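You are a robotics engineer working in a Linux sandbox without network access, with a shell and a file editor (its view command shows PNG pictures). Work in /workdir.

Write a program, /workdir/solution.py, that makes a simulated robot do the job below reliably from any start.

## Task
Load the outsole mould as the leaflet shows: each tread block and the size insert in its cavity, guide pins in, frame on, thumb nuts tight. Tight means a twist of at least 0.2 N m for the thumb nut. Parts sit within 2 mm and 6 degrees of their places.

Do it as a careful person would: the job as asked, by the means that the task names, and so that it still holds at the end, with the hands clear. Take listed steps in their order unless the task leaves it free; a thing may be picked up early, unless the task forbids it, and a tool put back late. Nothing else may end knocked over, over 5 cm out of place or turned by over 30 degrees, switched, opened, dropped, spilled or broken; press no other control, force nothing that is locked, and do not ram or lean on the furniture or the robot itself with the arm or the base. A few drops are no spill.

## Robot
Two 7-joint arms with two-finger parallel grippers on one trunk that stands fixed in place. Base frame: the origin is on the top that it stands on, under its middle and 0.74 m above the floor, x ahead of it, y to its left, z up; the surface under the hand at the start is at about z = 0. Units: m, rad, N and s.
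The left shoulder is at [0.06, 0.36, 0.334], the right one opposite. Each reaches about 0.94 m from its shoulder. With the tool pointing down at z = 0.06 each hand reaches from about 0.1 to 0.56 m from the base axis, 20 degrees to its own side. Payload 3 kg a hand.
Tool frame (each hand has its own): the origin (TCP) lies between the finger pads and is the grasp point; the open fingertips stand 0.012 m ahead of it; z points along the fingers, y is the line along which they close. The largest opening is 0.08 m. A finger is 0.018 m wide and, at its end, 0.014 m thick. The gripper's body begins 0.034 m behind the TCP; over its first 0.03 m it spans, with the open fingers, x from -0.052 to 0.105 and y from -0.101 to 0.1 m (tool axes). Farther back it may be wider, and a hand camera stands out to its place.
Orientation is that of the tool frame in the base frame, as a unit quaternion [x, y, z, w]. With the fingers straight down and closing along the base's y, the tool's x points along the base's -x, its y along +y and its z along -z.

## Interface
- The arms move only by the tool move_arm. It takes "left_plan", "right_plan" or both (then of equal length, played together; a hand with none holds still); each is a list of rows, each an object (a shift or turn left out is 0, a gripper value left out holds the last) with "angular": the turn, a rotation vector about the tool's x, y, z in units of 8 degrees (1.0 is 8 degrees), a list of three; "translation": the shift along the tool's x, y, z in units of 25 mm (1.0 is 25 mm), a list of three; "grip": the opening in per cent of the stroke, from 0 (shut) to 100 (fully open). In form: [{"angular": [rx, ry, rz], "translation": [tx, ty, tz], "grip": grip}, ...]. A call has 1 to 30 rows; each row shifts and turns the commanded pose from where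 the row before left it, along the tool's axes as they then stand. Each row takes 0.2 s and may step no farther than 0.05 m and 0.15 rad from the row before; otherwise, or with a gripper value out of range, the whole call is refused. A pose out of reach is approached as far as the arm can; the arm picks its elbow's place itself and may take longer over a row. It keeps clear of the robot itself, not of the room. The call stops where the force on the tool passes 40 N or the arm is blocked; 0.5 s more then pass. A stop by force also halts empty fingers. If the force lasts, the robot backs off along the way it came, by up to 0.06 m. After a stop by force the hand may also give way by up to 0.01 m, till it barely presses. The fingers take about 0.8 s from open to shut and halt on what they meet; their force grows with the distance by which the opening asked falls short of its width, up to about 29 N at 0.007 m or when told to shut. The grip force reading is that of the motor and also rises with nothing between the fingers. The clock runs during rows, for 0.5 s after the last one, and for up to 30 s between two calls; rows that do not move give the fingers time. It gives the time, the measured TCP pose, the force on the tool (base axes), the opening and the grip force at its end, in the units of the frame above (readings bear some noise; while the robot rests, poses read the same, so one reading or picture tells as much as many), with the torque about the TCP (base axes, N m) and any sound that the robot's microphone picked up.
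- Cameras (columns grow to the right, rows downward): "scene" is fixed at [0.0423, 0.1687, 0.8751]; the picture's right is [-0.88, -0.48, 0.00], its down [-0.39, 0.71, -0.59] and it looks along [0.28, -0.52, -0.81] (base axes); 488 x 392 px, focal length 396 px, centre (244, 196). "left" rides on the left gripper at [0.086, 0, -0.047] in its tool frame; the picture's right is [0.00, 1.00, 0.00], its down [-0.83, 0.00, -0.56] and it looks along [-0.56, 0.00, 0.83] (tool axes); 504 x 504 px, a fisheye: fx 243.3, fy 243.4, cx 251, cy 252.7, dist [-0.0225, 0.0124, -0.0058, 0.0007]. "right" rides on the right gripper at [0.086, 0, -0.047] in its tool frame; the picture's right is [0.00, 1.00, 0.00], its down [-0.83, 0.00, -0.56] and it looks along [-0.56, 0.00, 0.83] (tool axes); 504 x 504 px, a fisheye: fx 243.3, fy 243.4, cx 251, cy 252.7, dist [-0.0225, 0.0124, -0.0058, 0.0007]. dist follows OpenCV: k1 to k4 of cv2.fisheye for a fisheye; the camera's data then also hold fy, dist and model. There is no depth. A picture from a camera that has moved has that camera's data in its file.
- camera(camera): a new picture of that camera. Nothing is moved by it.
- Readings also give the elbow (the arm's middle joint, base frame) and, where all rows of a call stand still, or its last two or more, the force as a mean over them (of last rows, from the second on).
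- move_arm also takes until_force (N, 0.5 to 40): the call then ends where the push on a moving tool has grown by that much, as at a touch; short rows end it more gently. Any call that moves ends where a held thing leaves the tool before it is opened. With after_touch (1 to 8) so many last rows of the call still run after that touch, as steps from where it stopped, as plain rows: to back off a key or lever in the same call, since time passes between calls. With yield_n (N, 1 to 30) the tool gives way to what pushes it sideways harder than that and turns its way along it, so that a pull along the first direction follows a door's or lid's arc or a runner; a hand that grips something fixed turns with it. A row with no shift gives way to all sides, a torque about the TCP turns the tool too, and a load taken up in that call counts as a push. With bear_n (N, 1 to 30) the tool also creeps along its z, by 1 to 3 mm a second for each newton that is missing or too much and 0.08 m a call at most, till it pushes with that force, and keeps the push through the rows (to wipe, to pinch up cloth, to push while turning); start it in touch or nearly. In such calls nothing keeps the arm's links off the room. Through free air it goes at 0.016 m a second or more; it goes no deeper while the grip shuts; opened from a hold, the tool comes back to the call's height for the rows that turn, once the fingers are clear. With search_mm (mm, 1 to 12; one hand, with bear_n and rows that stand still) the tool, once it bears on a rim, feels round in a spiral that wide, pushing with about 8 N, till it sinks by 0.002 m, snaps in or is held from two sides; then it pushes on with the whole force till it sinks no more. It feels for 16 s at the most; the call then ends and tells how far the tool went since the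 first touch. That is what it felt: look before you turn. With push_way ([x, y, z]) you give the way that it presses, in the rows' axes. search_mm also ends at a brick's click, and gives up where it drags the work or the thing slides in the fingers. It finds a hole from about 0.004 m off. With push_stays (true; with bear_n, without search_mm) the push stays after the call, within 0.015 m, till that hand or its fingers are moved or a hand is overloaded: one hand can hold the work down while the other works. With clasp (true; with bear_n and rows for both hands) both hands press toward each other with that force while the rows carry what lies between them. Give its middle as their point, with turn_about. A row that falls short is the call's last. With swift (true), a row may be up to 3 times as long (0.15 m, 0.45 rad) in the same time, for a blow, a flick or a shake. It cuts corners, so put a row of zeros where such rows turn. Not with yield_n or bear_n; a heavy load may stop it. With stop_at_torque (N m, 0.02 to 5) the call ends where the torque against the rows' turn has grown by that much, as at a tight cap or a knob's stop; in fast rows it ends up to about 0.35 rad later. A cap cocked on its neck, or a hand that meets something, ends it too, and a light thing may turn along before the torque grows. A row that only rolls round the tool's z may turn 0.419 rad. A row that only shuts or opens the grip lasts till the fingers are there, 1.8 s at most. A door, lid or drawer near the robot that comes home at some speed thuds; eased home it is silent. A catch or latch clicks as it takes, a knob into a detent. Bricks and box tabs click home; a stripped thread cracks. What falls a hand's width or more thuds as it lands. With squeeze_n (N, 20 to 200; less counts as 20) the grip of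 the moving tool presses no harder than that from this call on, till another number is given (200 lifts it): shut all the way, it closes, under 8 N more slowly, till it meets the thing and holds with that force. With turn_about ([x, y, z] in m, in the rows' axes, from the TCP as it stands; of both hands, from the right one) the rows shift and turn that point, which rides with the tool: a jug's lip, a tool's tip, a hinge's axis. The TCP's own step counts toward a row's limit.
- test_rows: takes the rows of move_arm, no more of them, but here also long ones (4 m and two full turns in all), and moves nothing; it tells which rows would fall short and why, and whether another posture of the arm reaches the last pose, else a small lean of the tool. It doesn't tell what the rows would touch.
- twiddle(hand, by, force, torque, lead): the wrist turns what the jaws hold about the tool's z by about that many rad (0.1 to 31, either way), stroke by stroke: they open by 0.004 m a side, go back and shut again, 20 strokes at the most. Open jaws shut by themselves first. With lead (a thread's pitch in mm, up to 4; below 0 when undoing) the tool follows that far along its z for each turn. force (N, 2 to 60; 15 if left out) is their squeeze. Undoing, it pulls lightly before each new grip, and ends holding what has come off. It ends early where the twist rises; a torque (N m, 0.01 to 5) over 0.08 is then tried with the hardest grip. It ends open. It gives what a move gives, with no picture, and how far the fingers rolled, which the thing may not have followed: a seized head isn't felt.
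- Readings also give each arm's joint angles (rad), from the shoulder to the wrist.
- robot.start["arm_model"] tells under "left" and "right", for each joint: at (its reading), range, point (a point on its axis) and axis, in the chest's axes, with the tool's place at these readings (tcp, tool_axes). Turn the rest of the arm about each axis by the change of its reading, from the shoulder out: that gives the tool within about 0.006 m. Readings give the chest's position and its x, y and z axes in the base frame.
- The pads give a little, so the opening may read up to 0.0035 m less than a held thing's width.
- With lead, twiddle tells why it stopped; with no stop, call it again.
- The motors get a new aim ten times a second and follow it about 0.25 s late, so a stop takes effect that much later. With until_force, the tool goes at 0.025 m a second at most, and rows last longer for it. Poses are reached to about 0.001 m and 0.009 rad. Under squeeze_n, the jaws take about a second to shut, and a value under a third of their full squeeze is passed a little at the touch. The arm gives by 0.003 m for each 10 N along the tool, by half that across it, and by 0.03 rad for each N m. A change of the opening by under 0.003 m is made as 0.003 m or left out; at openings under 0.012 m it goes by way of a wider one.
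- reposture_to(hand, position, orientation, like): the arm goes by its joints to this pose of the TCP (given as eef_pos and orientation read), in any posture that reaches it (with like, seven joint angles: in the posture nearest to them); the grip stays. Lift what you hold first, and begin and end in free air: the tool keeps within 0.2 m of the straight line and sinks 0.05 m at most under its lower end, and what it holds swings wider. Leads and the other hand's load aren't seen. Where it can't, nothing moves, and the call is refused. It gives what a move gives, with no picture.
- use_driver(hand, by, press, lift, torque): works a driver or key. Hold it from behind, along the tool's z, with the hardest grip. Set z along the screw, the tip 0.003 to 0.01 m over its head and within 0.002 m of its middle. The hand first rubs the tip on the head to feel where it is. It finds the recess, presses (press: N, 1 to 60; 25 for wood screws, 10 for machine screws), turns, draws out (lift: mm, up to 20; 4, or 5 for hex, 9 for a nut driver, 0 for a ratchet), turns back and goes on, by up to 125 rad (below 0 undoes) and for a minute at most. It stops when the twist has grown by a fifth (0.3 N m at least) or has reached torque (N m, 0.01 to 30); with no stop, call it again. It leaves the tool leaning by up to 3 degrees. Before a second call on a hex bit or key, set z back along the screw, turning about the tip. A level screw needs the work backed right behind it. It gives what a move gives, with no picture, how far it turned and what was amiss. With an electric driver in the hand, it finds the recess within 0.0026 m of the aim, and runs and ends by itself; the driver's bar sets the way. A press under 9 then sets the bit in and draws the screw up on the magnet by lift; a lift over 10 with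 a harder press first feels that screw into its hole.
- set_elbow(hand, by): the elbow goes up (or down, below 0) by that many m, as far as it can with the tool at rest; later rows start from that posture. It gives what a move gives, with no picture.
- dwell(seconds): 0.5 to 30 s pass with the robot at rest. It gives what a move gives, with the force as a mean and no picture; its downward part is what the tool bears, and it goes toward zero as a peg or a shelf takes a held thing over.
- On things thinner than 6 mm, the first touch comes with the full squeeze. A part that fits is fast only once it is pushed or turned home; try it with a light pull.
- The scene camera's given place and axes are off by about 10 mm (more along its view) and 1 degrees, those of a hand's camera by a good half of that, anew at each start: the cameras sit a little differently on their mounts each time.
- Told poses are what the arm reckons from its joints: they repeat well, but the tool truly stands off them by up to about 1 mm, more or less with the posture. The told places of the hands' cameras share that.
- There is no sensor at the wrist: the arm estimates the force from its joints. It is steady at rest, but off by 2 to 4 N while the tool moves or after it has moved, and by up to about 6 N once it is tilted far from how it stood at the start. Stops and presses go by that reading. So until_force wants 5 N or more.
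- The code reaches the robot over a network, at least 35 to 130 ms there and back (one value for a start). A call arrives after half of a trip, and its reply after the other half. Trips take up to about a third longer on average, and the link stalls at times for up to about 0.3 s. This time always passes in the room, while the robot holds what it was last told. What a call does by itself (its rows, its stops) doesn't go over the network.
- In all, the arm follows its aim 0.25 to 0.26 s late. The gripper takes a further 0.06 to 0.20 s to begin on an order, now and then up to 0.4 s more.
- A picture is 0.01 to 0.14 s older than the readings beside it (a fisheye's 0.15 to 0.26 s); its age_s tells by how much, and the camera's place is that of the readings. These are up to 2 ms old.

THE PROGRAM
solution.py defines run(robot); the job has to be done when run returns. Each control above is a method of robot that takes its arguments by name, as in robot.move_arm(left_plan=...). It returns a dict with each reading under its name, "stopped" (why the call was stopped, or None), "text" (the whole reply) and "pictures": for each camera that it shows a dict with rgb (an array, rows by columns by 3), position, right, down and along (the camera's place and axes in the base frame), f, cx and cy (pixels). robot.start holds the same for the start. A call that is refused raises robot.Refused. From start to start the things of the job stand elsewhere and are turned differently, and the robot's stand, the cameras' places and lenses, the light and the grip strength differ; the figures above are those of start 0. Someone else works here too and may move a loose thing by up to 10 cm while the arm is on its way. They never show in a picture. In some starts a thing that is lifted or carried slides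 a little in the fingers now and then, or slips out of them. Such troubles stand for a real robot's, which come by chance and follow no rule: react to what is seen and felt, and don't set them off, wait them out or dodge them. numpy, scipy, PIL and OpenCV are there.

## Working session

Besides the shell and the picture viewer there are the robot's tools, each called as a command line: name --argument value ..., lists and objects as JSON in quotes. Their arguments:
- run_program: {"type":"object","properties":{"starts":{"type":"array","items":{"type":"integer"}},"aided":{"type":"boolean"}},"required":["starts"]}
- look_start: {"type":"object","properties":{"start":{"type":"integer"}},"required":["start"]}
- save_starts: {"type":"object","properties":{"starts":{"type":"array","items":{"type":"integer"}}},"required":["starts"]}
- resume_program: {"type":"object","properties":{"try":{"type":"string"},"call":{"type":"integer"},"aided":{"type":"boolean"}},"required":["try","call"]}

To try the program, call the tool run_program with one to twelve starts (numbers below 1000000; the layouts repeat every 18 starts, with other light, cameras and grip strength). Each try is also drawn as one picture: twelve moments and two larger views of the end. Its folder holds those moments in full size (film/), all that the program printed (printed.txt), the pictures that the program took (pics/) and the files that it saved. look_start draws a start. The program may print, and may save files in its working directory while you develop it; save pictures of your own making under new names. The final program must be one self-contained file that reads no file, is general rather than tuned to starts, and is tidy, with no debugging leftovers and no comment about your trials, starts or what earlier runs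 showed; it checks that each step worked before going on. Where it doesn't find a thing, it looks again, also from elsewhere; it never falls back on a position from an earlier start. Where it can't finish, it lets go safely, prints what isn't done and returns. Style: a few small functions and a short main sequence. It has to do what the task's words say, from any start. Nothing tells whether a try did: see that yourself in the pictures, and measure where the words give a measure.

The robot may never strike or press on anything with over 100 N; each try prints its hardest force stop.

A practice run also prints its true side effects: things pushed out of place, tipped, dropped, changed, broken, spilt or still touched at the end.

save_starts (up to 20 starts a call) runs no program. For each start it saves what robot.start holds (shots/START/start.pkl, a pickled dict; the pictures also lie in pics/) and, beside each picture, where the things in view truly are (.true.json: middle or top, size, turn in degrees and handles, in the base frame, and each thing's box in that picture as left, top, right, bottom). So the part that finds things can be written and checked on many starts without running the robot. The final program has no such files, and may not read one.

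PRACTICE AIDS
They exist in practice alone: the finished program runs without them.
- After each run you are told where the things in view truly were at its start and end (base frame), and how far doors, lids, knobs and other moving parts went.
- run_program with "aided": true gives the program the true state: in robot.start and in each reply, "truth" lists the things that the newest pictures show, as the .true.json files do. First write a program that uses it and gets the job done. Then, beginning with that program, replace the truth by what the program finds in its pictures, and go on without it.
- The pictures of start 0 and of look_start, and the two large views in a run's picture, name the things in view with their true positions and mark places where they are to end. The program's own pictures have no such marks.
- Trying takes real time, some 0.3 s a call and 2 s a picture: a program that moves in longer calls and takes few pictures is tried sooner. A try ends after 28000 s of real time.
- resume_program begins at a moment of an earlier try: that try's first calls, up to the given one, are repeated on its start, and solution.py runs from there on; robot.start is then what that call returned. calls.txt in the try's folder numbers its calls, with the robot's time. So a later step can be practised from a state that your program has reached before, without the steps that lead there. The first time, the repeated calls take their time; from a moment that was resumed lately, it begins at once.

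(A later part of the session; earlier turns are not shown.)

```bash
cd /workdir && cat src/g_handling*.py && cat src/z_main*.py
```

```text
# ---------------------------------------------------------------- planning how to hold and move a part

TILTS = (0, 15, -12, 28, -22, 38, 48)


class Hold(NamedTuple):
    """A way to grip a part: the tool's pose in the part's frame, the width gripped and how poor a way it is.

    Where shutting the fingers draws the part over, `outcome` is the hold that this ends in."""
    tool: np.ndarray
    width: float
    cost: float
    outcome: tuple = None


def hand_pose(point, yaw, tilt):
    """The tool at a point, fingers down but for a tilt about the closing line (camera up when above 0)."""
    return shift(*point) @ turn(Z, yaw) @ DOWN @ turn(Y, tilt)


def upright(T):
    return slant(T) < 16


def touching(T, point):
    """The tool turned as at T with the lowest spot of its shut fingertips on a point."""
    tips = apply(T, FINGERTIPS)
    return shift(*point - tips[tips[:, 2] < tips[:, 2].min() + 1.5 * MM].mean(0)) @ T


def hold_on(part, floor, yaw, tilt, aside=0.0):
    """A grip from the top, with the fingertips above a floor and aside by a share of the way to the part's end."""
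    points = np.vstack([part.solid.corners, part.solid.points])
    x, y, _ = (points[points[:, 2] > floor] @ turn(Z, yaw)[:3, :3]).T
    along = (x.min() + x.max()) / 2 + aside * (np.ptp(x) / 2 - 2 * MM)
    waist, y = np.ptp(y[abs(x - along) < 4 * MM]), y[abs(x - along) < 9 * MM]
    dip = 5 * MM * np.cos(np.radians(tilt)) + 9 * MM * np.sin(np.radians(abs(tilt)))
    T = turn(Z, yaw) @ hand_pose((along, (y.min() + y.max()) / 2, floor + dip), 0, tilt) @ shift(z=-7 * MM)
    cost = 0.3 * (np.ptp(y) > np.ptp(x) + MM) + 0.6 * (yaw % 90 > 0) + abs(tilt) / 25
    return Hold(T, np.ptp(y), cost + abs(aside) * (9 - 8 * waist / np.ptp(y)))


def holds(part, yaw_step=90):
    """The ways to grip a part from its top, best first; only square ones serve to put it in its place."""
    ways = itertools.product(range(0, 360, 360 if part.round else yaw_step), TILTS)
    return sorted((hold_on(part, part.floor, *way) for way in ways), key=lambda hold: hold.cost)


def cramped_holds(part):
    """Grips for a tight corner: near the part's end, or begun off centre with the fingers wide open."""
    ways = itertools.product((part.floor, 3 * MM), range(0, 360, 360 if part.round else 8), range(-28, 53, 8),
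                             (0, 0.5, -0.5, 0.8, -0.8, 1, -1))
    return [Hold(hold.tool @ shift(y=by), hold.width + 2 * abs(by), hold.cost + abs(by) / 0.02, hold)
            for hold in (hold_on(part, *way) for way in ways) if hold.width < STROKE - SPREAD
            for by in np.array([0, -0.5, 0.5]) * (STROKE - SPREAD - hold.width)]


def alike(part, T):
    """The poses that are as good as T."""
    return [T @ turn(Z, yaw) for yaw in range(0, 360, 20 if part.round and upright(T) else 360)]


class Reach(NamedTuple):
    """A way to a part: its cost, the part's pose, and the tool's pose and the posture where the approach begins."""
    cost: float = np.inf
    at: np.ndarray = None
    hover: np.ndarray = None
    posture: np.ndarray = None
    sweep: float = 0


def cheapest(*ways):
    return min(ways, key=lambda way: way[0])


def reach(cell, arm, part, hold, poses, lift=LIFT):
    """The best way for an arm to hold a part at one of the poses."""
    best = Reach()
    for at in poses:
        T = at @ hold.tool
        room = cell.clearance(T, hold.width + SPREAD, part)
        if room < 0.5 * MM or not np.isfinite(arm.posture_for([T])[0]):
            continue
        near = shift(z=lift) @ T
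        outward = unit(min((T[:3, 3] * [1, 1, 0] - foot for foot in (0, arm.chain.foot, arm.other.chain.foot)), key=np.linalg.norm))
        for extra, hover in ((0, near @ shift(z=-0.05)), (0.3, shift(*0.045 * outward + 0.02 * Z) @ near)):
            cost, q = arm.posture_for([hover, near, T])
            best = cheapest(best, Reach(cost + extra + 0.6 * MM / room, at, hover, q))
            if cost < 1:
                break
    return best


def turning(cell, arm, part, hold):
    """The best way for an arm to hold a nut on its stud with room to turn it to and fro."""
    poses = [cell.mould @ part.place @ turn(Z, -yaw) for yaw in range(0, 720, 15)]
    free = 2 * [cell.clearance(at @ hold.tool, hold.width + SPREAD, part) > 0.5 * MM
                and np.isfinite(arm.posture_for([at @ hold.tool])[0]) for at in poses[:24]]
    best = Reach()
    for steps in (14, 10, 7, 5, 4):
        for first in range(0, 24, 1 + steps // 6):
            if all(free[first:first + steps + 1]) and 4 / steps < best.cost:
                near = shift(z=LIFT) @ poses[first] @ hold.tool
                stroke = [at @ hold.tool for at in poses[first:first + steps:2] + [poses[first + steps]]]
                cost, q = arm.posture_for([near @ shift(z=-0.05), near] + stroke)
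                best = cheapest(best, Reach(cost + 4 / steps, poses[first], near @ shift(z=-0.05), q, 15 * steps))
    return best


def finishes(cell, part):
    """The arms and holds that can set a part in its place, cheapest first: cost, arm, hold, reach."""
    ways = []
    for hold, arm in itertools.product(holds(part), cell.arms):
        if hold.cost < min([way[0] for way in ways], default=np.inf) + (0 if part in cell.nuts else 1):
            goal = cell.mould @ part.place
            end = turning(cell, arm, part, hold) if part in cell.nuts else reach(cell, arm, part, hold, alike(part, goal))
            ways.append((hold.cost + end.cost, arm, hold, end))
    return sorted((way for way in ways if np.isfinite(way[0])), key=lambda way: way[0])


def direct_plan(cell, part, start, ways, limit):
    """The best plan under a cost limit that takes a part from a pose to its place: cost, arm, hold, both reaches."""
    best = (limit,)
    for cost, arm, hold, end in ways:
        if cost + 0.4 < best[0]:
            begin = reach(cell, arm, part, hold, alike(part, start))
            best = cheapest(best, (cost + begin.cost + 0.2 * (arm is not cell.active), arm, hold, begin, end))
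    return best[1:]


def set_down(part, tool):
    """The most upright pose in which a part, held with the tool at a pose in its frame, can be left at the origin."""
    poses = DOWN @ turn(Y, np.arange(-28, 69 if part.colour == "steel" else 56)) @ inv(tool)
    T = poses[poses[:, 2, 2].argmax()]
    if part.colour == "steel" and slant(T) > 4:
        T = poses[abs(poses[:, 2, 2]).argmin()]
    hand = (hand_balls(T @ tool, 0) @ [0, 0, 1, -1]).min()
    return shift(*-apply(T, part.solid.centre) * [1, 1, 0] - min(part.solid.lowest(T), hand - 3.5 * MM) * Z) @ T


def odd_holds(part, at):
    """The ways to grip a part that is not upright; the cheap ones let it be turned far toward upright."""
    axis, points, found = at[:3, 2], apply(at, part.solid.points), []
    for yaw, tilt, rise in itertools.product(range(0, 360, 30), (-25, -22, -15, 0, 15, 30, 45), (0, 4, 8)):
        T = hand_pose(apply(at, part.core), np.degrees(np.arctan2(axis[1], axis[0])) + yaw, tilt) @ shift(z=-3 * MM)
        tips = (hand_balls(T, 0) @ [0, 0, 1, -1])[:16].min()
        raise_by = max(points[:, 2].min() + 0.6 * MM - tips, 0) + rise * MM
        T = shift(z=raise_by) @ T
        x, y, z = apply(inv(T), points).T
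        y = y[(abs(x) < 9 * MM) & (z < 12 * MM)]
        if len(y) and tips + raise_by < apply(at, part.core)[2] - 2 * MM:
            tool = inv(at) @ T @ shift(y=(y.min() + y.max()) / 2)
            gain = (slant(at) - slant(set_down(part, tool))) / min(slant(at), 80)
            skew = abs(np.sin(np.radians(2 * yaw))) * np.hypot(*axis[:2])
            found.append(Hold(tool, np.ptp(y), 3 * (1 - gain) + skew + abs(tilt) / 200 + rise / 6))
    return found


def pickups(cell, part, grips):
    """The arms and grips (hold, part's pose) that can lift a part, cheapest first: cost, arm, hold, reach."""
    ways = []
    for (hold, at), arm in itertools.product(sorted(grips, key=lambda grip: grip[0].cost), cell.arms):
        if hold.cost < min([way[0] for way in ways], default=np.inf) + 0.6:
            begin = reach(cell, arm, part, hold, alike(part, at))
            ways += [(hold.cost + begin.cost, arm, hold, begin)] * bool(np.isfinite(begin.cost))
    return sorted(ways, key=lambda way: way[0])


def any_pickups(cell, part, cramped):
    """The best ways to lift a part from where it lies, however it then sits in the fingers."""
    if upright(part.pose):
        return pickups(cell, part, [(hold, part.pose) for hold in (cramped_holds(part) if cramped else holds(part, 15))])
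    return pickups(cell, part, [(hold, part.pose @ over) for over in part.turnovers for hold in odd_holds(part, part.pose @ over)])


def free_spots(cell, part):
    """Places on the table with room round them, away from where the part lies but on its way to the mould."""
    spots = apply(cell.mould, np.array([(u, v, 0.01) for u in np.arange(-0.36, 0.37, 0.03) for v in np.arange(-0.15, 0.2, 0.03)]))
    pieces = cell.pieces() + NEIGHBOURS.placed(cell.mould) + (FRAME.placed(cell.frame.pose) if cell.frame.pose is not None else [])
    room = np.array([piece_gaps(pieces, np.append(spot, 0)[None]).min() for spot in spots])
    goal = apply(cell.mould, part.place[:3, 3])
    way = np.linalg.norm(spots - part.middle, axis=1) + np.linalg.norm(spots - goal, axis=1) - 4 * room.clip(0, 0.08)
    return [spots[i] * [1, 1, 0] for i in np.argsort(way) if room[i] > 0.045]


def landings(cell, part, arm, hold, limit):
    """The reaches under a cost limit by which an arm can set a held part down on a free spot."""
    lying = set_down(part, hold.tool)
    for spot, yaw in itertools.product(free_spots(cell, part)[:60], range(0, 360, 45)):
        end = reach(cell, arm, part, hold, [shift(*spot) @ turn(Z, yaw) @ lying])
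        if end.cost < limit:
            yield end


def relay_plan(cell, part, ways, cramped):
    """A plan that moves a part to a free spot from which one of the ways can take it on: arm, hold, both reaches."""
    starts = any_pickups(cell, part, cramped)[:6]
    for slack, (_, arm, hold, begin) in itertools.product((1.2, 2.5), starts):
        for end in landings(cell, part, arm, hold.outcome or hold, slack + 0.5):
            if not ways or cramped or not upright(part.pose) or direct_plan(cell, part, end.at, ways, ways[0][0] + slack + 0.2):
                return arm, hold, begin, end
    return ()


# ---------------------------------------------------------------- the job

def move_on(cell, part, ways, cramped=False):
    """Move a part to its place if one of the ways can take it there, else to a free spot; tells whether it could."""
    direct = ways and upright(part.pose) and not cramped and direct_plan(cell, part, part.pose, ways, ways[0][0] + 2.5)
    plan = direct or relay_plan(cell, part, ways, cramped)
    if plan:
        arm, hold, begin, end = plan
        print('  ', 'direct' if direct else 'relay', part.name, arm.name, 'tilt', round(slant(begin.at @ hold.tool @ DOWN)), round(slant(end.at @ hold.tool @ DOWN)), 'slant', round(slant(begin.at)), round(slant(end.at)), 'width', round(hold.width * 1000), f'{hold.cost:.1f} {begin.cost:.1f} {end.cost:.1f}', end.sweep or '')  #DBG
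        take(cell, part, arm, hold, begin)
        (set_aside if not direct else screw_on if part in cell.nuts else insert)(cell, arm, end)
    return bool(plan)


def neighbours(cell, part, point):
    """The other loose parts close to a point, nearest first."""
    loose = [(np.linalg.norm(other.middle - point), other) for other in cell.fillings + cell.nuts
             if other is not part and other.pose is not None and not other.done]
    return [other for distance, other in sorted(loose, key=lambda near: near[0]) if distance < 0.1]


def advance(cell, part):
    """Make one move toward loading a part; loose parts that lie on the mould or in the way go first."""
    strays = [other for other in cell.parts if other not in (part, cell.frame) and not other.done and cell.on_mould(other)]
    part = strays[0] if strays else part
    if not strays and part in cell.fillings + cell.pins:
        fell_home(cell, part)
    find(cell, part)
    if part is cell.frame:
        return load_frame(cell)
    if part.done or strays and not cell.on_mould(part):
        return
    ways = () if strays else finishes(cell, part)
    if (ways or strays) and move_on(cell, part, ways):
        return
    crowded = part.middle if ways or strays else apply(cell.mould, part.place[:3, 3])
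    movers = [part] * bool(ways or strays) + neighbours(cell, part, crowded)
    if not any(move_on(cell, other, (), cramped) for other in movers for cramped in (False, True)):
        part.lose()
        raise Trouble("it is out of reach")


def let_go(cell, arm):
    """Put down what a hand holds: on a free spot if it can get there, else on whatever is below it."""
    if arm.load and arm.load.part is not cell.frame:
        for end in itertools.islice(landings(cell, arm.load.part, arm, arm.load.hold, 3), 0, 30, 10):
            with contextlib.suppress(Trouble):
                if arm.load:
                    set_aside(cell, arm, end)
    if arm.load:
        part, hold, held = arm.load
        with contextlib.suppress(Trouble):
            arm.feel(shift(z=-part.solid.lowest(arm.aim @ held)) @ arm.aim, step=0.005)
        part.lose(apply(arm.tool @ held, part.solid.centre))
        arm.grip(hold.width + SPREAD)


def load(cell, part):
    """Bring a part to its place, with fresh tries where something goes wrong."""
    for _ in range(14):
        mark(cell, part.name)  #DBG
        try:
            advance(cell, part)
        except Trouble as trouble:
            print(f"{part.name}: {trouble}")
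            for arm in cell.arms:
                let_go(cell, arm)
        if part.done or part.stuck:
            break
    if not part.done:
        raise Trouble(f"the {part.name} could not be loaded")


def stand_clear(cell):
    for arm in (cell.active, cell.active.other):
        with contextlib.suppress(Trouble):
            let_go(cell, arm)
            arm.travel(arm.rest)
            arm.grip(STROKE)


def carry_on(cell):  #DBG
    try:  #DBG
        for part in cell.parts:  #DBG
            if not part.done: load(cell, part)  #DBG
    except Trouble as trouble:  #DBG
        print(f"Stopped: {trouble}.")  #DBG
    stand_clear(cell)  #DBG
    print("Not done:", ", ".join(part.name for part in cell.parts if not part.done) or "nothing")  #DBG
def run(robot):
    cell = Cell(robot)
    try:
        find_mould(cell)
        for arm in cell.arms[::-1]:
            calibrate(cell, arm)
        survey(cell)
        for part in cell.parts:
            load(cell, part)
    except Trouble as trouble:
        print(f"Stopped: {trouble}.")
    mark(cell, 'end')  #DBG
    stand_clear(cell)
    print("Not done:", ", ".join(part.name for part in cell.parts if not part.done) or "nothing")
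```

```bash
cd /workdir && cat src/a_geometry.py src/b_parts.py
```

```text
"""Load the outsole mould: size insert and tread blocks, guide pins, frame, thumb nuts."""
import contextlib
import copy
import functools
import itertools
from typing import NamedTuple

import cv2
import numpy as np
from scipy.ndimage import binary_fill_holes, maximum_filter
from scipy.optimize import least_squares
from scipy.sparse.csgraph import dijkstra
from scipy.spatial.transform import Rotation

MM = 0.001
X, Y, Z = np.eye(3)


class Trouble(Exception):
    """A step did not work out."""


# ---------------------------------------------------------------- geometry

def dot(a, b):
    return np.einsum("...i,...i", a, b)


def unit(v):
    return v / np.sqrt(dot(v, v) + 1e-24)[..., None]


def spin(axis, angle):
    """The rotation matrices about a unit axis for angles in rad."""
    K = np.array([[0, -axis[2], axis[1]], [axis[2], 0, -axis[0]], [-axis[1], axis[0], 0]])
    return np.eye(3) + np.multiply.outer(np.sin(angle), K) + np.multiply.outer(1 - np.cos(angle), K @ K)


def pose(R=np.eye(3), p=(0, 0, 0)):
    T = np.zeros(np.shape(R)[:-2] + (4, 4))
    T[..., :3, :3], T[..., :3, 3], T[..., 3, 3] = R, p, 1
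    return T


def shift(x=0.0, y=0.0, z=0.0):
    return pose(p=(x, y, z))


def turn(axis, degrees):
    return pose(spin(axis, np.radians(degrees)))


def nudge(six):
    """The pose for a shift and a rotation vector."""
    return pose(Rotation.from_rotvec(six[3:]).as_matrix(), six[:3])


def as_six(T):
    return np.append(T[:3, 3], Rotation.from_matrix(T[:3, :3]).as_rotvec())


def inv(T):
    return np.linalg.inv(T)


def apply(T, points):
    return points @ T[:3, :3].T + T[:3, 3]


def rotated(R, v):
    return (R @ v[..., None])[..., 0]


def apart(A, B):
    """Distance (m) and angle (degrees) between two poses."""
    six = as_six(inv(A) @ B)
    return np.linalg.norm(six[:3]), np.degrees(np.linalg.norm(six[3:]))


def heading(T):
    return np.degrees(np.arctan2(T[1, 0], T[0, 0]))


def slant(T):
    return np.degrees(np.arccos(np.clip(T[2, 2], -1, 1)))


def circle(radius, centre=(0, 0), corners=24):
    a = np.linspace(0, 2 * np.pi, corners, endpoint=False)
    return np.column_stack([np.cos(a), np.sin(a)]) * radius + centre


def oblong(length, width, centre=(0, 0), bevel=0.0):
    x, y = length / 2, width / 2
    half = [(x, bevel - y), (x, y - bevel), (x - bevel, y), (bevel - x, y)] if bevel else [(x, -y), (x, y)]
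    return np.vstack([half, np.negative(half)]) + centre


def side_normals(outline):
    side = unit(np.roll(outline, -1, 0) - outline)
    return np.column_stack([side[:, 1], -side[:, 0]])


def inset(outline, by):
    after = side_normals(outline)
    before = np.roll(after, 1, 0)
    return outline - by * (before + after) / (1 + dot(before, after))[:, None]


def crosses(pieces, starts, ends):
    """Which of the segments pass through one of the convex pieces (outward normals and their offsets)."""
    hit = np.zeros(len(starts), bool)
    for normals, offsets in pieces:
        rate = (ends - starts) @ normals.T + 1e-12
        at = (offsets - starts @ normals.T) / rate
        hit |= np.where(rate < 0, at, 0).max(1).clip(0) < np.where(rate > 0, at, 1).min(1).clip(None, 1)
    return hit


def piece_gaps(pieces, balls):
    """For each convex piece, how far the balls (x, y, z, radius) keep from it at least."""
    return np.array([((balls[:, :3] @ normals.T - offsets).max(1) - balls[:, 3]).min() for normals, offsets in pieces])


def raised(outline, z):
    return np.pad(outline, ((0, 0), (0, 1)), constant_values=z)


def layers(outline, low, high, foot=(0, 0), crown=(0, 0)):
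    """The rings of an upright convex piece, with chamfers (width, height) at its foot and crown."""
    profile = [(foot[0], low), (0, low + foot[1]), (0, high - crown[1]), (crown[0], high)]
    return np.array([raised(inset(outline, by), z) for by, z in dict.fromkeys(profile)])


class Solid:
    """Convex pieces (stacks of rings) and rims (outline, height, facing), in mm, with points along their edges."""

    def __init__(self, stacks, rims=(), spacing=1.5):
        self.pieces, self.boxes, edges = [], [], []
        for rings in stacks:
            onward = np.roll(rings, -1, 1)
            sides = unit(np.cross((onward - rings)[:-1], np.diff(rings, axis=0)))
            faces = np.concatenate([[0 * rings[0] - Z], sides, [0 * rings[0] + Z]])
            edges += zip(*(a.reshape(-1, 3) for a in (rings, onward, faces[:-1], faces[1:])))
            edges += zip(*(a.reshape(-1, 3) for a in (rings[:-1], rings[1:], sides, np.roll(sides, 1, 1))))
            low, high = rings.min((0, 1)) * MM, rings.max((0, 1)) * MM
            self.pieces.append((np.vstack([*sides, Z, -Z]), np.append(dot(sides, rings[:-1]) * MM, [high[2], -low[2]])))
            self.boxes.append((shift(*(low + high) / 2), (high - low) / 2))
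        for outline, z, facing in rims:
            ring = raised(outline, z)
            edges += [(a, b, facing * Z, facing * Z) for a, b in zip(ring, np.roll(ring, -1, 0))]
        samples = []
        for a, b, face, other in edges:
            count = max(1, int(np.linalg.norm(b - a) / spacing) - 1)
            samples += [((a + (b - a) * (i + 1) / (count + 1)) * MM, unit(b - a), face, other) for i in range(count)]
        self.points, self.ways, self.face, self.other = np.array(samples).transpose(1, 0, 2)
        self.bend = dot(self.face, self.other)
        self.corners = np.vstack([rings.reshape(-1, 3) for rings in stacks]) * MM
        self.centre = (self.corners.min(0) + self.corners.max(0)) / 2

    def placed(self, T):
        """The convex pieces at a pose."""
        return [(normals @ T[:3, :3].T, offsets + normals @ T[:3, :3].T @ T[:3, 3]) for normals, offsets in self.pieces]

    def lowest(self, T):
        return apply(T, self.corners)[:, 2].min()

    def edges(self, eye):
        """Points on the edges that show from an eye point, and how plainly (outline 1, crease less)."""
        sight = unit(eye - self.points)
        front, back = dot(self.face, sight) > 0, dot(self.other, sight) > 0
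        rim, crease = front & (self.bend > 0.9999), front & back & (self.bend < 0.75)
        keep = np.flatnonzero((front != back) | crease | rim)
        points, sight = self.points[keep], sight[keep]
        hidden = crosses(self.pieces, points + sight * 0.4 * MM + 1e-5 * (self.face + self.other)[keep], points + sight)
        backed = crosses(self.pieces, points - sight * 0.4 * MM + 1e-5 * (self.face + self.other)[keep], points - sight)
        weight = np.where(rim[keep] | ~(backed | crease[keep]), 1.0, 0.2)
        return points[~hidden], self.ways[keep][~hidden], weight[~hidden]


# ---------------------------------------------------------------- the parts and the workplace
# The mould's frame lies on the table under its middle: x runs from heel to toe, y away from the robot.

CAVITIES = {  # in the leaflet's order: step, colour, outline (mm)
    "size insert": (2, "brass", [(-41.4, -20.4), (-18.6, -20.4), (-18.7, 8.2), (-24.9, 14.3), (-41.4, 14.4)]),
    "far heel block": (2, "orange", [(-93.3, -2.4), (-87.8, 33.3), (-107.5, 31.5), (-122.7, 19.1), (-128.0, 1.3)]),
    "far breast block": (2, "black", [(-90.2, -2.1), (-55.2, 4.3), (-48.0, 28.7), (-84.8, 33.3)]),
    "near heel block": (2, "black", [(-122.7, -20.1), (-107.5, -32.5), (-86.0, -34.3), (-93.3, -5.4), (-128.0, -1.7)]),
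    "near breast block": (2, "grey", [(-82.8, -34.5), (-49.8, -33.5), (-55.3, 1.2), (-90.2, -5.2)]),
    "far waist block": (3, "orange", [(-4.8, -3.1), (32.2, 7.0), (24.9, 40.0), (-10.3, 28.9)]),
    "far ball block": (3, "black", [(35.3, 7.1), (61.8, -2.0), (70.2, 46.5), (45.3, 46.5), (27.7, 40.9)]),
    "near waist block": (3, "black", [(-12.1, -37.8), (25.7, -45.2), (32.2, 3.9), (-4.7, -6.2)]),
    "near ball block": (3, "grey", [(28.7, -45.7), (45.0, -47.5), (67.4, -42.8), (61.7, -5.1), (35.3, 4.0)]),
    "far front block": (4, "grey", [(64.9, -2.1), (99.6, 4.2), (96.6, 39.8), (73.2, 46.1)]),
    "near front block": (4, "black", [(70.3, -41.9), (102.4, -30.0), (99.8, 1.2), (64.7, -5.3)]),
    "toe block": (4, "orange", [(105.3, -28.1), (120.8, -16.0), (128.4, 4.2), (122.7, 23.0), (99.8, 38.0)]),
}
PLATE_TOP = 20 * MM
PIN_HOLES, STUDS = [(-130, 51), (135, -50)], [(-5, 56), (-45, -56)]
PLATE = oblong(310, 140, bevel=4)
OPENING = np.array([
    (-131, 0.1), (-124.8, -21.5), (-108.2, -35), (-85.2, -36.4), (-47.5, -35.9), (-13.3, -40.1), (46.1, -49.7),
    (68.8, -45.1), (104.3, -32), (122.8, -17.7), (130.9, 4.5), (124.8, 24.7), (98.8, 41.7), (72.3, 48.9), (45.2, 49.1),
    (-12, 31), (-46.4, 31), (-86.2, 36), (-108.5, 33.9), (-124.8, 20.7)])
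MOULD = Solid([layers(PLATE, 0, 20)], [(np.array(c[2]), 20, 1) for c in CAVITIES.values()]
              + [(circle(5.4, hole, 16), 20, 1) for hole in PIN_HOLES], spacing=3)
FRAME = Solid([layers(oblong(310, 140, bevel=6), 0, 8)], [(OPENING, 8, 1)]
              + [(circle(radius, hole, 16), 8, 1) for radius, holes in ((5.65, PIN_HOLES), (5.05, STUDS)) for hole in holes],
              spacing=3)

FRAME_BULK = Solid([layers(np.array([b, a, (a[0], side), (b[0], side)]), 0, 8)
                    for a, b in zip(OPENING, np.roll(OPENING, -1, 0)) for side in [70 * np.sign(a[0] - b[0])]]
                   + [layers(oblong(25, 140, (x, 0)), 0, 8) for x in (-142.5, 142.5)], spacing=1000)
PIN_STANDS = [(-292, 223, 4), (292, 223, 4)]
FITTINGS = Solid([layers(circle(4.5, stud, 8), 20, 37) for stud in STUDS]
                 + [layers(oblong(112, 36, (x, 223)), 0, 22) for x in (-256, 256)]
                 + [layers(oblong(13, 140, (x, 166)), 0, 12) for x in (-90, 90)],
                 [(circle(5.5, stand[:2], 12), 22, 1) for stand in PIN_STANDS], spacing=3)
LEAFLET = Solid([np.array([raised(oblong(420, 193), 0), raised(oblong(420, 4, (0, 50)), 265)])], spacing=5)
NEIGHBOURS = Solid([layers(np.array([(b, c), (b, d), (a, d), (a, c)]), -100, height) for a, b, c, d, height in (
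    (408, 460, -12, 102, 163), (418, 450, -23, 113, 163), (398, 462, -182, -84, 26), (408, 452, -166, -103, 78), (470, 800, -150, 250, 140),
    (560, 1100, 240, 470, 270), (-440, -390, -72, 100, 42), (-434, -396, 60, 100, 74), (-470, -378, 135, 220, 50),
    (-800, -460, -100, 250, 110), (-1100, -520, 240, 470, 270), (-2000, 2000, 455, 1000, 2000))], spacing=1000)

DOWN = turn(Y, 180)
MAST = [(turn(Z, yaw), (0.047, 0.0195, 0.08)) for yaw in (0, 45, 90, 135)] + [
    (shift(-0.04, 0, 0.09), (0.105, 0.026, 0.012)), (shift(-0.008, 0, 0.1) @ turn(Y, -13) @ shift(z=0.45), (0.024, 0.02, 0.45))]
TABLE, CLUTTER = (shift(z=-0.5), (2, 2, 0.5)), (shift(z=-0.45), (2, 2, 0.5))
STROKE, SPREAD, LIFT, TOUCH = 0.08, 0.01, 0.025, 11
BODY_MARGIN, MAST_MARGIN = 0.036, 0.006
FINGERTIPS = raised(oblong(0.018, 0.028), 0.012)
GAMMA, DARK, FAINT = 1.6, 0.02, 0.1


class Part:
    """A loose thing: its shape, its place in the mould and where it was last seen.

    To be put in its place it is gripped with the fingertips above the height `floor` (in mm, like the place)."""

    def __init__(self, name, colour, solid, place, floor, bulk=None, round=False):
        self.name, self.colour, self.solid, self.bulk, self.round = name, colour, solid, bulk or solid, round
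        self.place, self.floor = shift(*np.multiply(place, MM)), floor * MM
        self.core = max(solid.boxes, key=lambda box: box[1].prod())[0][:3, 3]
        self.top = solid.corners[:, 2].max()
        self.turnovers = [np.eye(4)]
        self.pose, self.last, self.done, self.stuck = None, None, False, False

    @property
    def middle(self):
        return self.last if self.pose is None else apply(self.pose, self.solid.centre)

    def lose(self, near=None):
        """Forget the part's pose but for a hint of where to look."""
        self.last = self.middle if near is None else near
        self.pose, self.done = None, False


def cavity_part(name, colour, outline):
    middle = np.mean(outline, 0)
    body, lug = inset(outline - middle, 0.4), oblong(16, 10, bevel=2)
    if colour == "brass":
        return Part(name, colour, Solid([layers(body, 0, 16, (1, 2))]), (*middle, 14), 8)
    return Part(name, colour, Solid([layers(body, 0, 10, (2, 3.6)), layers(lug, 10, 20)]), (*middle, 14), 11.5)


def guide_pin(name, hole):
    solid = Solid([layers(circle(5, corners=16), 0, 45, (1.5, 3.5), (1.5, 3.5))])
    pin = Part(name, "steel", solid, (*hole, 3.5), 24, round=True)
    pin.core = 35 * MM * Z
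    pin.turnovers.append(shift(z=pin.top) @ DOWN)
    return pin


def thumb_nut(name, stud):
    bore = circle(4.3, corners=12)
    solid = Solid([layers(circle(8), 0, 7), layers(circle(13.1), 7, 18)], [(bore, 18, 1), (bore, 0, -1)])
    return Part(name, "brass", solid, (*stud, 28), 7, round=True)


LOOKOUTS = [(-0.3, 0.26), (-0.26, -0.06), (0, -0.12), (0, 0.13), (0.25, -0.06), (0.3, 0.26)]
```

```bash
cd /workdir && cat src/d_arms.py
```

```text
# ---------------------------------------------------------------- arms

def beads(a, b, radius, count):
    return [np.append(p, radius) for p in np.linspace(a, b, count)]


HAND_BALLS = np.array(
    beads([-0.01, -0.091, -0.045], [-0.01, 0.091, -0.045], 0.011, 13)
    + beads([0.01, -0.091, -0.045], [0.01, 0.091, -0.045], 0.011, 13)
    + beads([0, -0.08, -0.065], [0, 0.08, -0.065], 0.023, 7) + beads([0, -0.08, -0.092], [0, 0.08, -0.092], 0.023, 7)
    + [[-0.041, y, z, 0.013] for y in (-0.009, 0.009) for z in (-0.055, -0.078)]
    + [[0.092, 0, -0.06, 0.024], [0.055, 0, -0.085, 0.012], [0, 0, -0.125, 0.045], [0, 0, -0.16, 0.046]])


def finger_balls(gap):
    tips = [[x, s * (gap / 2 + y), z, 0.004] for s in (-1, 1) for x in (-0.005, 0.005) for y in (0.004, 0.01)
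            for z in (0.008, 0)]
    return np.array(tips + [[0, s * (gap / 2 + 0.014), -0.02, 0.012] for s in (-1, 1)])


def hand_balls(T, gap):
    balls = np.vstack([finger_balls(gap), HAND_BALLS])
    return np.column_stack([apply(T, balls[:, :3]), balls[:, 3]])


def hand_screen(gap):
    """The hand's body and fingers as they block its camera's sight."""
    fingers = [layers(oblong(21, width, (0, s * (gap / MM / 2 + width / 2 - 0.5))), low, high) for s in (-1, 1)
               for width, low, high in ((17, -12, 13), (30, -40, -6))]
    return Solid(fingers + [layers(oblong(50, 210), -120, -31)], spacing=1000)


def solve_turn(axis, v, a, value, branch):
    """The turn of v about an axis that makes its product with a equal a value, and whether there is one."""
    along = dot(v, axis) * dot(a, axis)
    cos, sin = dot(a, v) - along, dot(a, np.cross(axis, v))
    ratio = (value - along) / np.hypot(cos, sin)
    return np.arctan2(sin, cos) + branch * np.arccos(ratio.clip(-1, 1)), abs(ratio) <= 1


def angle_about(axis, v, w):
    return np.arctan2(dot(axis, np.cross(v, w)), dot(v, w) - dot(v, axis) * dot(w, axis))


class Chain:
    """An arm's kinematics and its bulk as balls."""

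    def __init__(self, model, chest):
        self.at = np.array(model["at"])
        self.low, self.high = np.array(model["range"]).T
        self.least = np.maximum(self.low, [-9, -9, -2.0, 0.57, -1.65, 0.02, -9])
        self.most = np.minimum(self.high, [9, 9, 2.0, 9, 1.65, 9, 9])
        self.point = apply(chest, np.array(model["point"]))
        self.axis = unit(np.array(model["axis"]) @ chest[:3, :3].T)
        self.tool = chest @ pose(Rotation.from_matrix(np.transpose(model["tool_axes"])).as_matrix(), model["tcp"])
        self.foot = self.point[0] * [1, 1, 0]
        self.side = np.sign(self.foot[1])
        links = self.link_balls()
        self.balls = np.vstack(links)
        self.link = np.concatenate([[i] * len(balls) for i, balls in enumerate(links)])

    def link_balls(self):
        foot, (shoulder, bend, elbow, wrist) = self.foot, self.point[[1, 2, 3, 5]]
        a2, a4, a6 = -self.side * self.axis[[1, 3, 5]]
        upper, fore = unit(bend - shoulder), self.axis[4] * np.sign(self.axis[4] @ (wrist - elbow))
        neck, top = apply(self.tool, np.array([[0, 0, -0.207], [0, 0, -0.247]]))
        return [[[*foot + 0.03 * Z, 0.078], [*foot + 0.09 * Z, 0.066], [*foot + 0.03 * Z - 0.08 * X, 0.085]],
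                beads(foot + 0.15 * Z, foot + 0.21 * Z, 0.058, 2)
                + beads(shoulder - 0.04 * a2 - 0.06 * Z, shoulder - 0.072 * a2, 0.058, 2),
                beads(shoulder + 0.072 * a2, shoulder + 0.04 * a2 + 0.06 * upper, 0.058, 2)
                + beads(shoulder, shoulder + 0.19 * upper, 0.058, 4),
                beads(shoulder + 0.25 * upper, elbow + 0.055 * a4, 0.058, 2),
                beads(elbow - 0.055 * a4, wrist - 0.31 * fore, 0.058, 2),
                beads(wrist - 0.26 * fore, wrist - 0.21 * fore, 0.056, 2) + [[*wrist + 0.07 * a6, 0.055]]
                + beads(wrist - 0.15 * fore + 0.05 * a6, wrist - 0.06 * fore + 0.08 * a6, 0.04, 3),
                beads(wrist, neck, 0.05, 3) + [[*top, 0.045]],
                np.column_stack([apply(self.tool, HAND_BALLS[:, :3]), HAND_BALLS[:, 3]])]

    def joint(self, i, by):
        R = spin(self.axis[i], by)
        return pose(R, self.point[i] - R @ self.point[i])

    def frames(self, q):
        q = np.atleast_2d(q)
        T = [np.tile(np.eye(4), (len(q), 1, 1))]
        for i in range(7):
            T.append(T[-1] @ self.joint(i, q[:, i] - self.at[i]))
        return np.stack(T, 1)

    def forward(self, q):
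        return self.frames(q)[:, 7] @ self.tool

    def centres(self, q):
        T = self.frames(q)[:, self.link]
        return rotated(T[..., :3, :3], self.balls[:, :3]) + T[..., :3, 3]

    def postures(self, T, count=110):
        """Joint angles that put the tool at T, with the elbow and the wrist bent the usual way."""
        last, shoulder_branch = np.tile(np.linspace(self.low[6], self.high[6], count), 2), np.repeat([-1, 1], count)
        a, (shoulder, elbow, wrist) = self.axis, self.point[[1, 3, 5]]
        d = np.zeros((7, len(last)))
        d[6] = last - self.at[6]
        G = T @ inv(self.tool) @ self.joint(6, -d[6])
        R, upper, fore = G[:, :3, :3], shoulder - elbow, wrist - elbow
        v = rotated(R.transpose(0, 2, 1), shoulder - R @ wrist - G[:, :3, 3])
        d[3], spans = solve_turn(a[3], fore, upper, (upper @ upper + fore @ fore - dot(v, v)) / 2, -1)
        w = spin(a[3], -d[3]) @ upper - fore
        d[5], bends = solve_turn(a[5], v, a[4], w @ a[4], -self.side)
        d[4] = angle_about(a[4], rotated(spin(a[5], d[5]), v), w)
        R = R @ (spin(a[3], d[3]) @ spin(a[4], d[4]) @ spin(a[5], d[5])).transpose(0, 2, 1)
        d[1], _ = solve_turn(a[1], a[2], a[0], R @ a[2] @ a[0], shoulder_branch)
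        d[0] = angle_about(a[0], spin(a[1], d[1]) @ a[2], R @ a[2])
        d[2] = angle_about(a[2], a[1], (spin(a[0], d[0]) @ spin(a[1], d[1])).transpose(0, 2, 1) @ R @ a[1])
        q = self.low + (d.T + self.at - self.low) % (2 * np.pi)
        return q[spans & bends & (self.spare(q) > 0.03)]

    def spare(self, q):
        return np.minimum(q - self.least, self.most - q).min(-1)

    def strain(self, q):
        """How awkward postures are."""
        return 0.15 * (q[:, 2] ** 2 + q[:, 4] ** 2) + 0.03 / self.spare(q) + 0.1 / (q[:, 3] - 0.5)


def ball_gap(centres, radii, others, other_radii):
    squares = dot(centres, centres)[:, :, None] + dot(others, others)[:, None] - 2 * centres @ others.transpose(0, 2, 1)
    return (np.sqrt(abs(squares)) - radii[:, None] - other_radii).min((1, 2))


def box_gap(centres, radii, boxes):
    """The least distance of each set of balls from the boxes (pose, half sizes)."""
    back, half = inv(np.array([T for T, _ in boxes])), np.array([h for _, h in boxes])
    x, y, z = (abs(centres @ back[:, i, :3].T + back[:, i, 3]) - half[:, i] for i in range(3))
    outside = np.sqrt(np.maximum(x, 0) ** 2 + np.maximum(y, 0) ** 2 + np.maximum(z, 0) ** 2)
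    return (np.where(outside > 0, outside, np.maximum(np.maximum(x, y), z)) - radii[:, None]).min((1, 2))


def rows_between(start, end, step, least=1):
    """Rows that take the tool straight from one pose to another."""
    six = as_six(inv(start) @ end)
    roll = abs(six[:5]).max() < 1e-9
    six[:5] *= not roll
    count = int(np.ceil(max(np.linalg.norm(six[:3]) / step, np.linalg.norm(six[3:]) / (0.3 if roll else 0.14), least)))
    return [{"angular": (six[3:] / count / np.radians(8)).tolist(),
             "translation": (six[:3] / count @ nudge(six * i / count)[:3, :3] / 0.025).tolist()} for i in range(count)]


class Load(NamedTuple):
    """What a hand holds: the part, the way it was meant to be held and its pose in the tool's frame."""
    part: Part
    hold: tuple
    pose: np.ndarray


class Arm:
    """One arm with its gripper and camera.

    `aim` is the commanded pose, `hover` the pose from which it went down, `shunned` poses at which it failed."""

    def __init__(self, cell, name):
        start = cell.robot.start
        self.cell, self.name = cell, name
        self.chain = Chain(start["arm_model"][name], pose(np.transpose(start["chest axes"]), start["chest position"]))
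        self.aim = self.tool
        self.mount = np.eye(4)
        self.lens = inv(self.chain.tool) @ View(start["pictures"][name]).told
        self.load, self.hover, self.shunned, self.known = None, None, [], {}
        q = self.chain.postures(pose(p=self.chain.foot) @ turn(Z, self.chain.side * 35) @ shift(0.36, 0, 0.36) @ DOWN)
        self.rest = q[self.chain.strain(q).argmin()]

    def reading(self, key):
        return np.array(self.cell.readings[f"{self.name}_{key}"])

    @property
    def tool(self):
        return pose(Rotation.from_quat(self.reading("orientation")).as_matrix(), self.reading("eef_pos"))

    @property
    def joints(self):
        return self.reading("joint angles")

    @property
    def gap(self):
        return float(self.reading("finger_gap"))

    @property
    def other(self):
        return next(arm for arm in self.cell.arms if arm is not self)

    def look(self):
        picture = self.cell.robot.camera(camera=self.name)["pictures"][self.name]
        view = View(picture, self.mount)
        view.tool = view.told @ inv(self.lens)
        view.screens = hand_screen(self.gap).placed(view.tool)
        return view

    def move(self, *targets, step=0.04, rest=0, gap=None, **stops):
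        """Go straight through the poses; tells whether one of the stops asked for ended the move."""
        rows = [row for a, b in zip((self.aim, *targets), targets) for row in rows_between(a, b, step)] + [{}] * rest
        if gap is not None:
            rows[0]["grip"] = 100 * min(gap / STROKE, 1)
        self.aim = targets[-1]
        return any(self.cell.call("move_arm", **{f"{self.name}_plan": rows[i:i + 30]}, **stops) for i in range(0, len(rows), 30))

    def feel(self, T, beyond=0.0, step=0.002):
        """Go down gently to a pose, or that much beyond it; gives how far above the pose the tool halts."""
        if self.move(shift(z=-beyond) @ T, step=step, until_force=TOUCH):
            self.aim = shift(z=self.tool[2, 3] - T[2, 3]) @ T
        return self.tool[2, 3] - T[2, 3]

    def grip(self, gap):
        """Open or shut the fingers, anew if a jolt halts them; gives their gap."""
        self.load, plan = None, {f"{self.name}_plan": [{"grip": 100 * min(gap / STROKE, 1)}]}
        try:
            self.cell.call("move_arm", **plan)
        except Trouble:
            self.cell.call("move_arm", **plan)
        return self.gap

    def withdraw(self):
        """Leave the things on the table by the way that the tool came."""
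        if self.hover is not None and np.linalg.norm(self.hover[:3, 3] - self.aim[:3, 3]) > 0.005:
            up = shift(z=min(LIFT, self.hover[2, 3] - self.aim[2, 3])) @ self.aim
            self.move(up, pose(self.aim[:3, :3], self.hover[:3, 3]))
        self.hover = None

    def body_gap(self, q, beside):
        """How far postures keep from the robot's own body and from the other arm in the posture `beside`."""
        chain, twin = self.chain, self.other.chain
        centres, radii = chain.centres(q), chain.balls[:, 3]
        near, far, big = chain.link <= 2, chain.link >= 5, radii > 0.02
        own = ball_gap(centres[:, far], radii[far], centres[:, near], radii[near])
        both = ball_gap(centres[:, big], radii[big], twin.centres(beside)[:, big], radii[big])
        mast = box_gap(centres[:, ~near], radii[~near] + 0.015 * (chain.link[~near] < 7), MAST)
        return np.minimum(np.minimum(own, both - 0.005) - BODY_MARGIN, mast - MAST_MARGIN)

    def room_gap(self, q, boxes):
        outer = self.chain.link >= 3
        return box_gap(self.chain.centres(q)[:, outer], self.chain.balls[outer, 3], boxes)

    def choices(self, T, beside):
        """The postures that put the tool at T clear of everything, and their costs."""
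        key = T.round(6).tobytes() + beside.tobytes()
            q = self.chain.postures(T)
            q = q[::1 + len(q) // 16]
            gap = np.minimum(self.body_gap(q, beside), self.room_gap(q, self.cell.boxes()) - 0.003) if len(q) else np.zeros(0)
            failures = sum(np.all(np.less(apart(T, failed), (0.012, 12))) for failed in self.shunned)
            self.known[key] = q[gap > 0], self.chain.strain(q[gap > 0]) + 0.004 / (gap[gap > 0] + 0.002) + 2 * failures

    def postures_for(self, poses, beside=None):
        """The cost of the best way to reach the poses in turn and its joint angles at each of them."""
        paths, cost = [], 0
        for T, other in zip(poses, itertools.repeat(self.other.rest) if beside is None else beside):
            q, here = self.choices(T, other)
            if not len(q):
                return np.inf, None
            if paths:
                jump = abs(paths[-1][:, None] - q).max(-1)
                nearest = jump.argmin(1)
                here, q = np.where(jump.min(1) < 0.6, here[nearest] + jump.min(1), np.inf), q[nearest]
            paths.append(q)
            cost = cost + here
            if not np.isfinite(cost).any():
                return np.inf, None
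        best = np.argmin(cost + 0.03 * abs(paths[0] - self.joints).sum(1))
        return cost[best] / len(poses), np.array(paths)[:, best]

    def posture_for(self, poses):
        cost, path = self.postures_for(poses)
        return cost, None if path is None else path[0]

    def leeway(self, q, boxes):
        """For each posture the gaps to the robot, from the arm to the room, and from fingers and load to the room."""
        small, T = finger_balls(self.gap), self.chain.forward(q)
        if self.load:
            small = np.vstack([small, np.pad(apply(self.load.pose, self.load.part.solid.corners[::3]), ((0, 0), (0, 1)))])
        centres = rotated(T[:, None, :3, :3], small[:, :3]) + T[:, None, :3, 3]
        return np.column_stack([self.body_gap(q, self.other.joints), self.room_gap(q, boxes),
                                box_gap(centres, small[:, 3], boxes)])

    def passable(self, a, b, boxes):
        q = np.linspace(a, b, int(abs(b - a).max() / 0.04) + 3)
        tcp = self.chain.forward(q)[:, :3, 3]
        stray = np.linalg.norm(tcp - np.linspace(tcp[0], tcp[-1], len(q)), axis=1).max()
        if stray > 0.17 or tcp[:, 2].min() < min(tcp[0, 2], tcp[-1, 2]) - 0.035:
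            return False
        gaps = self.leeway(q, boxes)
        share = np.linspace(0, 1, len(q))[:, None]
        run = 0.04 * abs(b - a).max()
        wanted = np.minimum(np.minimum(gaps[0] + run * share, gaps[-1] + run * (1 - share)) - 0.003, [0.0, 0.025, 0.012])
        return bool((gaps >= wanted).all())

    def route(self, goal, spread):
        """Postures to pass through on the way to a goal posture, or None."""
        start, boxes = self.joints, self.cell.boxes() + [CLUTTER]
        if spread < 0.5 and self.passable(start, goal, boxes):
            return [goal]
        rng, nodes = self.cell.rng, [self.rest]
        for share, rise in itertools.product((0, 0.3, 0.5, 0.7, 1), (0.07, 0.14, 0.24)):
            between = start + share * (goal - start)
            q = self.chain.postures(shift(z=rise) @ self.chain.forward(between)[0])
            nodes += list(q[np.argsort(abs(q - between).sum(1))[:1]])
        nodes = np.array(nodes)
        nodes = np.vstack([nodes, nodes[rng.integers(len(nodes), size=120)] + rng.normal(0, spread, (120, 7))])
        nodes = nodes[(self.chain.spare(nodes) > 0.06) & (self.leeway(nodes, boxes) > [0.01, 0.035, 0.025]).all(1)]
        nodes = np.vstack([start, goal, nodes])
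        length = np.linalg.norm((nodes[:, None] - nodes) * [1, 1, 0.8, 0.8, 0.5, 0.5, 0.3], axis=-1) + 0.6
        length[0, 1] = np.inf
        checked = set()
        while len(checked) < 400:
            before = dijkstra(length, indices=0, return_predecessors=True)[1]
            if before[1] < 0:
                break
            way = [1]
            while way[0]:
                way.insert(0, before[way[0]])
            for i, j in zip(way, way[1:]):
                if (i, j) not in checked and not self.passable(nodes[i], nodes[j], boxes):
                    length[i, j] = np.inf
                checked.add((i, j))
            if np.isfinite(length[way[:-1], way[1:]]).all():
                return list(nodes[way[1:]])
        return None

    def travel(self, goal):
        """Go by the joints to a posture, clear of everything known."""
        self.withdraw()
        for spread in (0.3, 0.4, 0.6, 0.8):
            way = [] if abs(self.joints - goal).max() < 0.02 else self.route(goal, spread)
            if way is not None and all(self.swing(q) for q in way):
                return
        self.shunned.append(self.chain.forward(goal)[0])
        raise Trouble(f"the {self.name} arm finds no way")

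    def approach(self, goal):
        """Travel to a posture from which the tool is to go down."""
        self.travel(goal)
        self.hover = self.aim

    def swing(self, q):
        T = self.chain.forward(q)[0]
        try:
            self.cell.call("reposture_to", hand=self.name, position=T[:3, 3].tolist(), like=q.tolist(),
                           orientation=Rotation.from_matrix(T[:3, :3]).as_quat().tolist())
        except self.cell.robot.Refused:
            return False
        arrived = apart(self.tool, T)[0] < 0.004
        self.aim = T if arrived else self.tool
        return arrived
```

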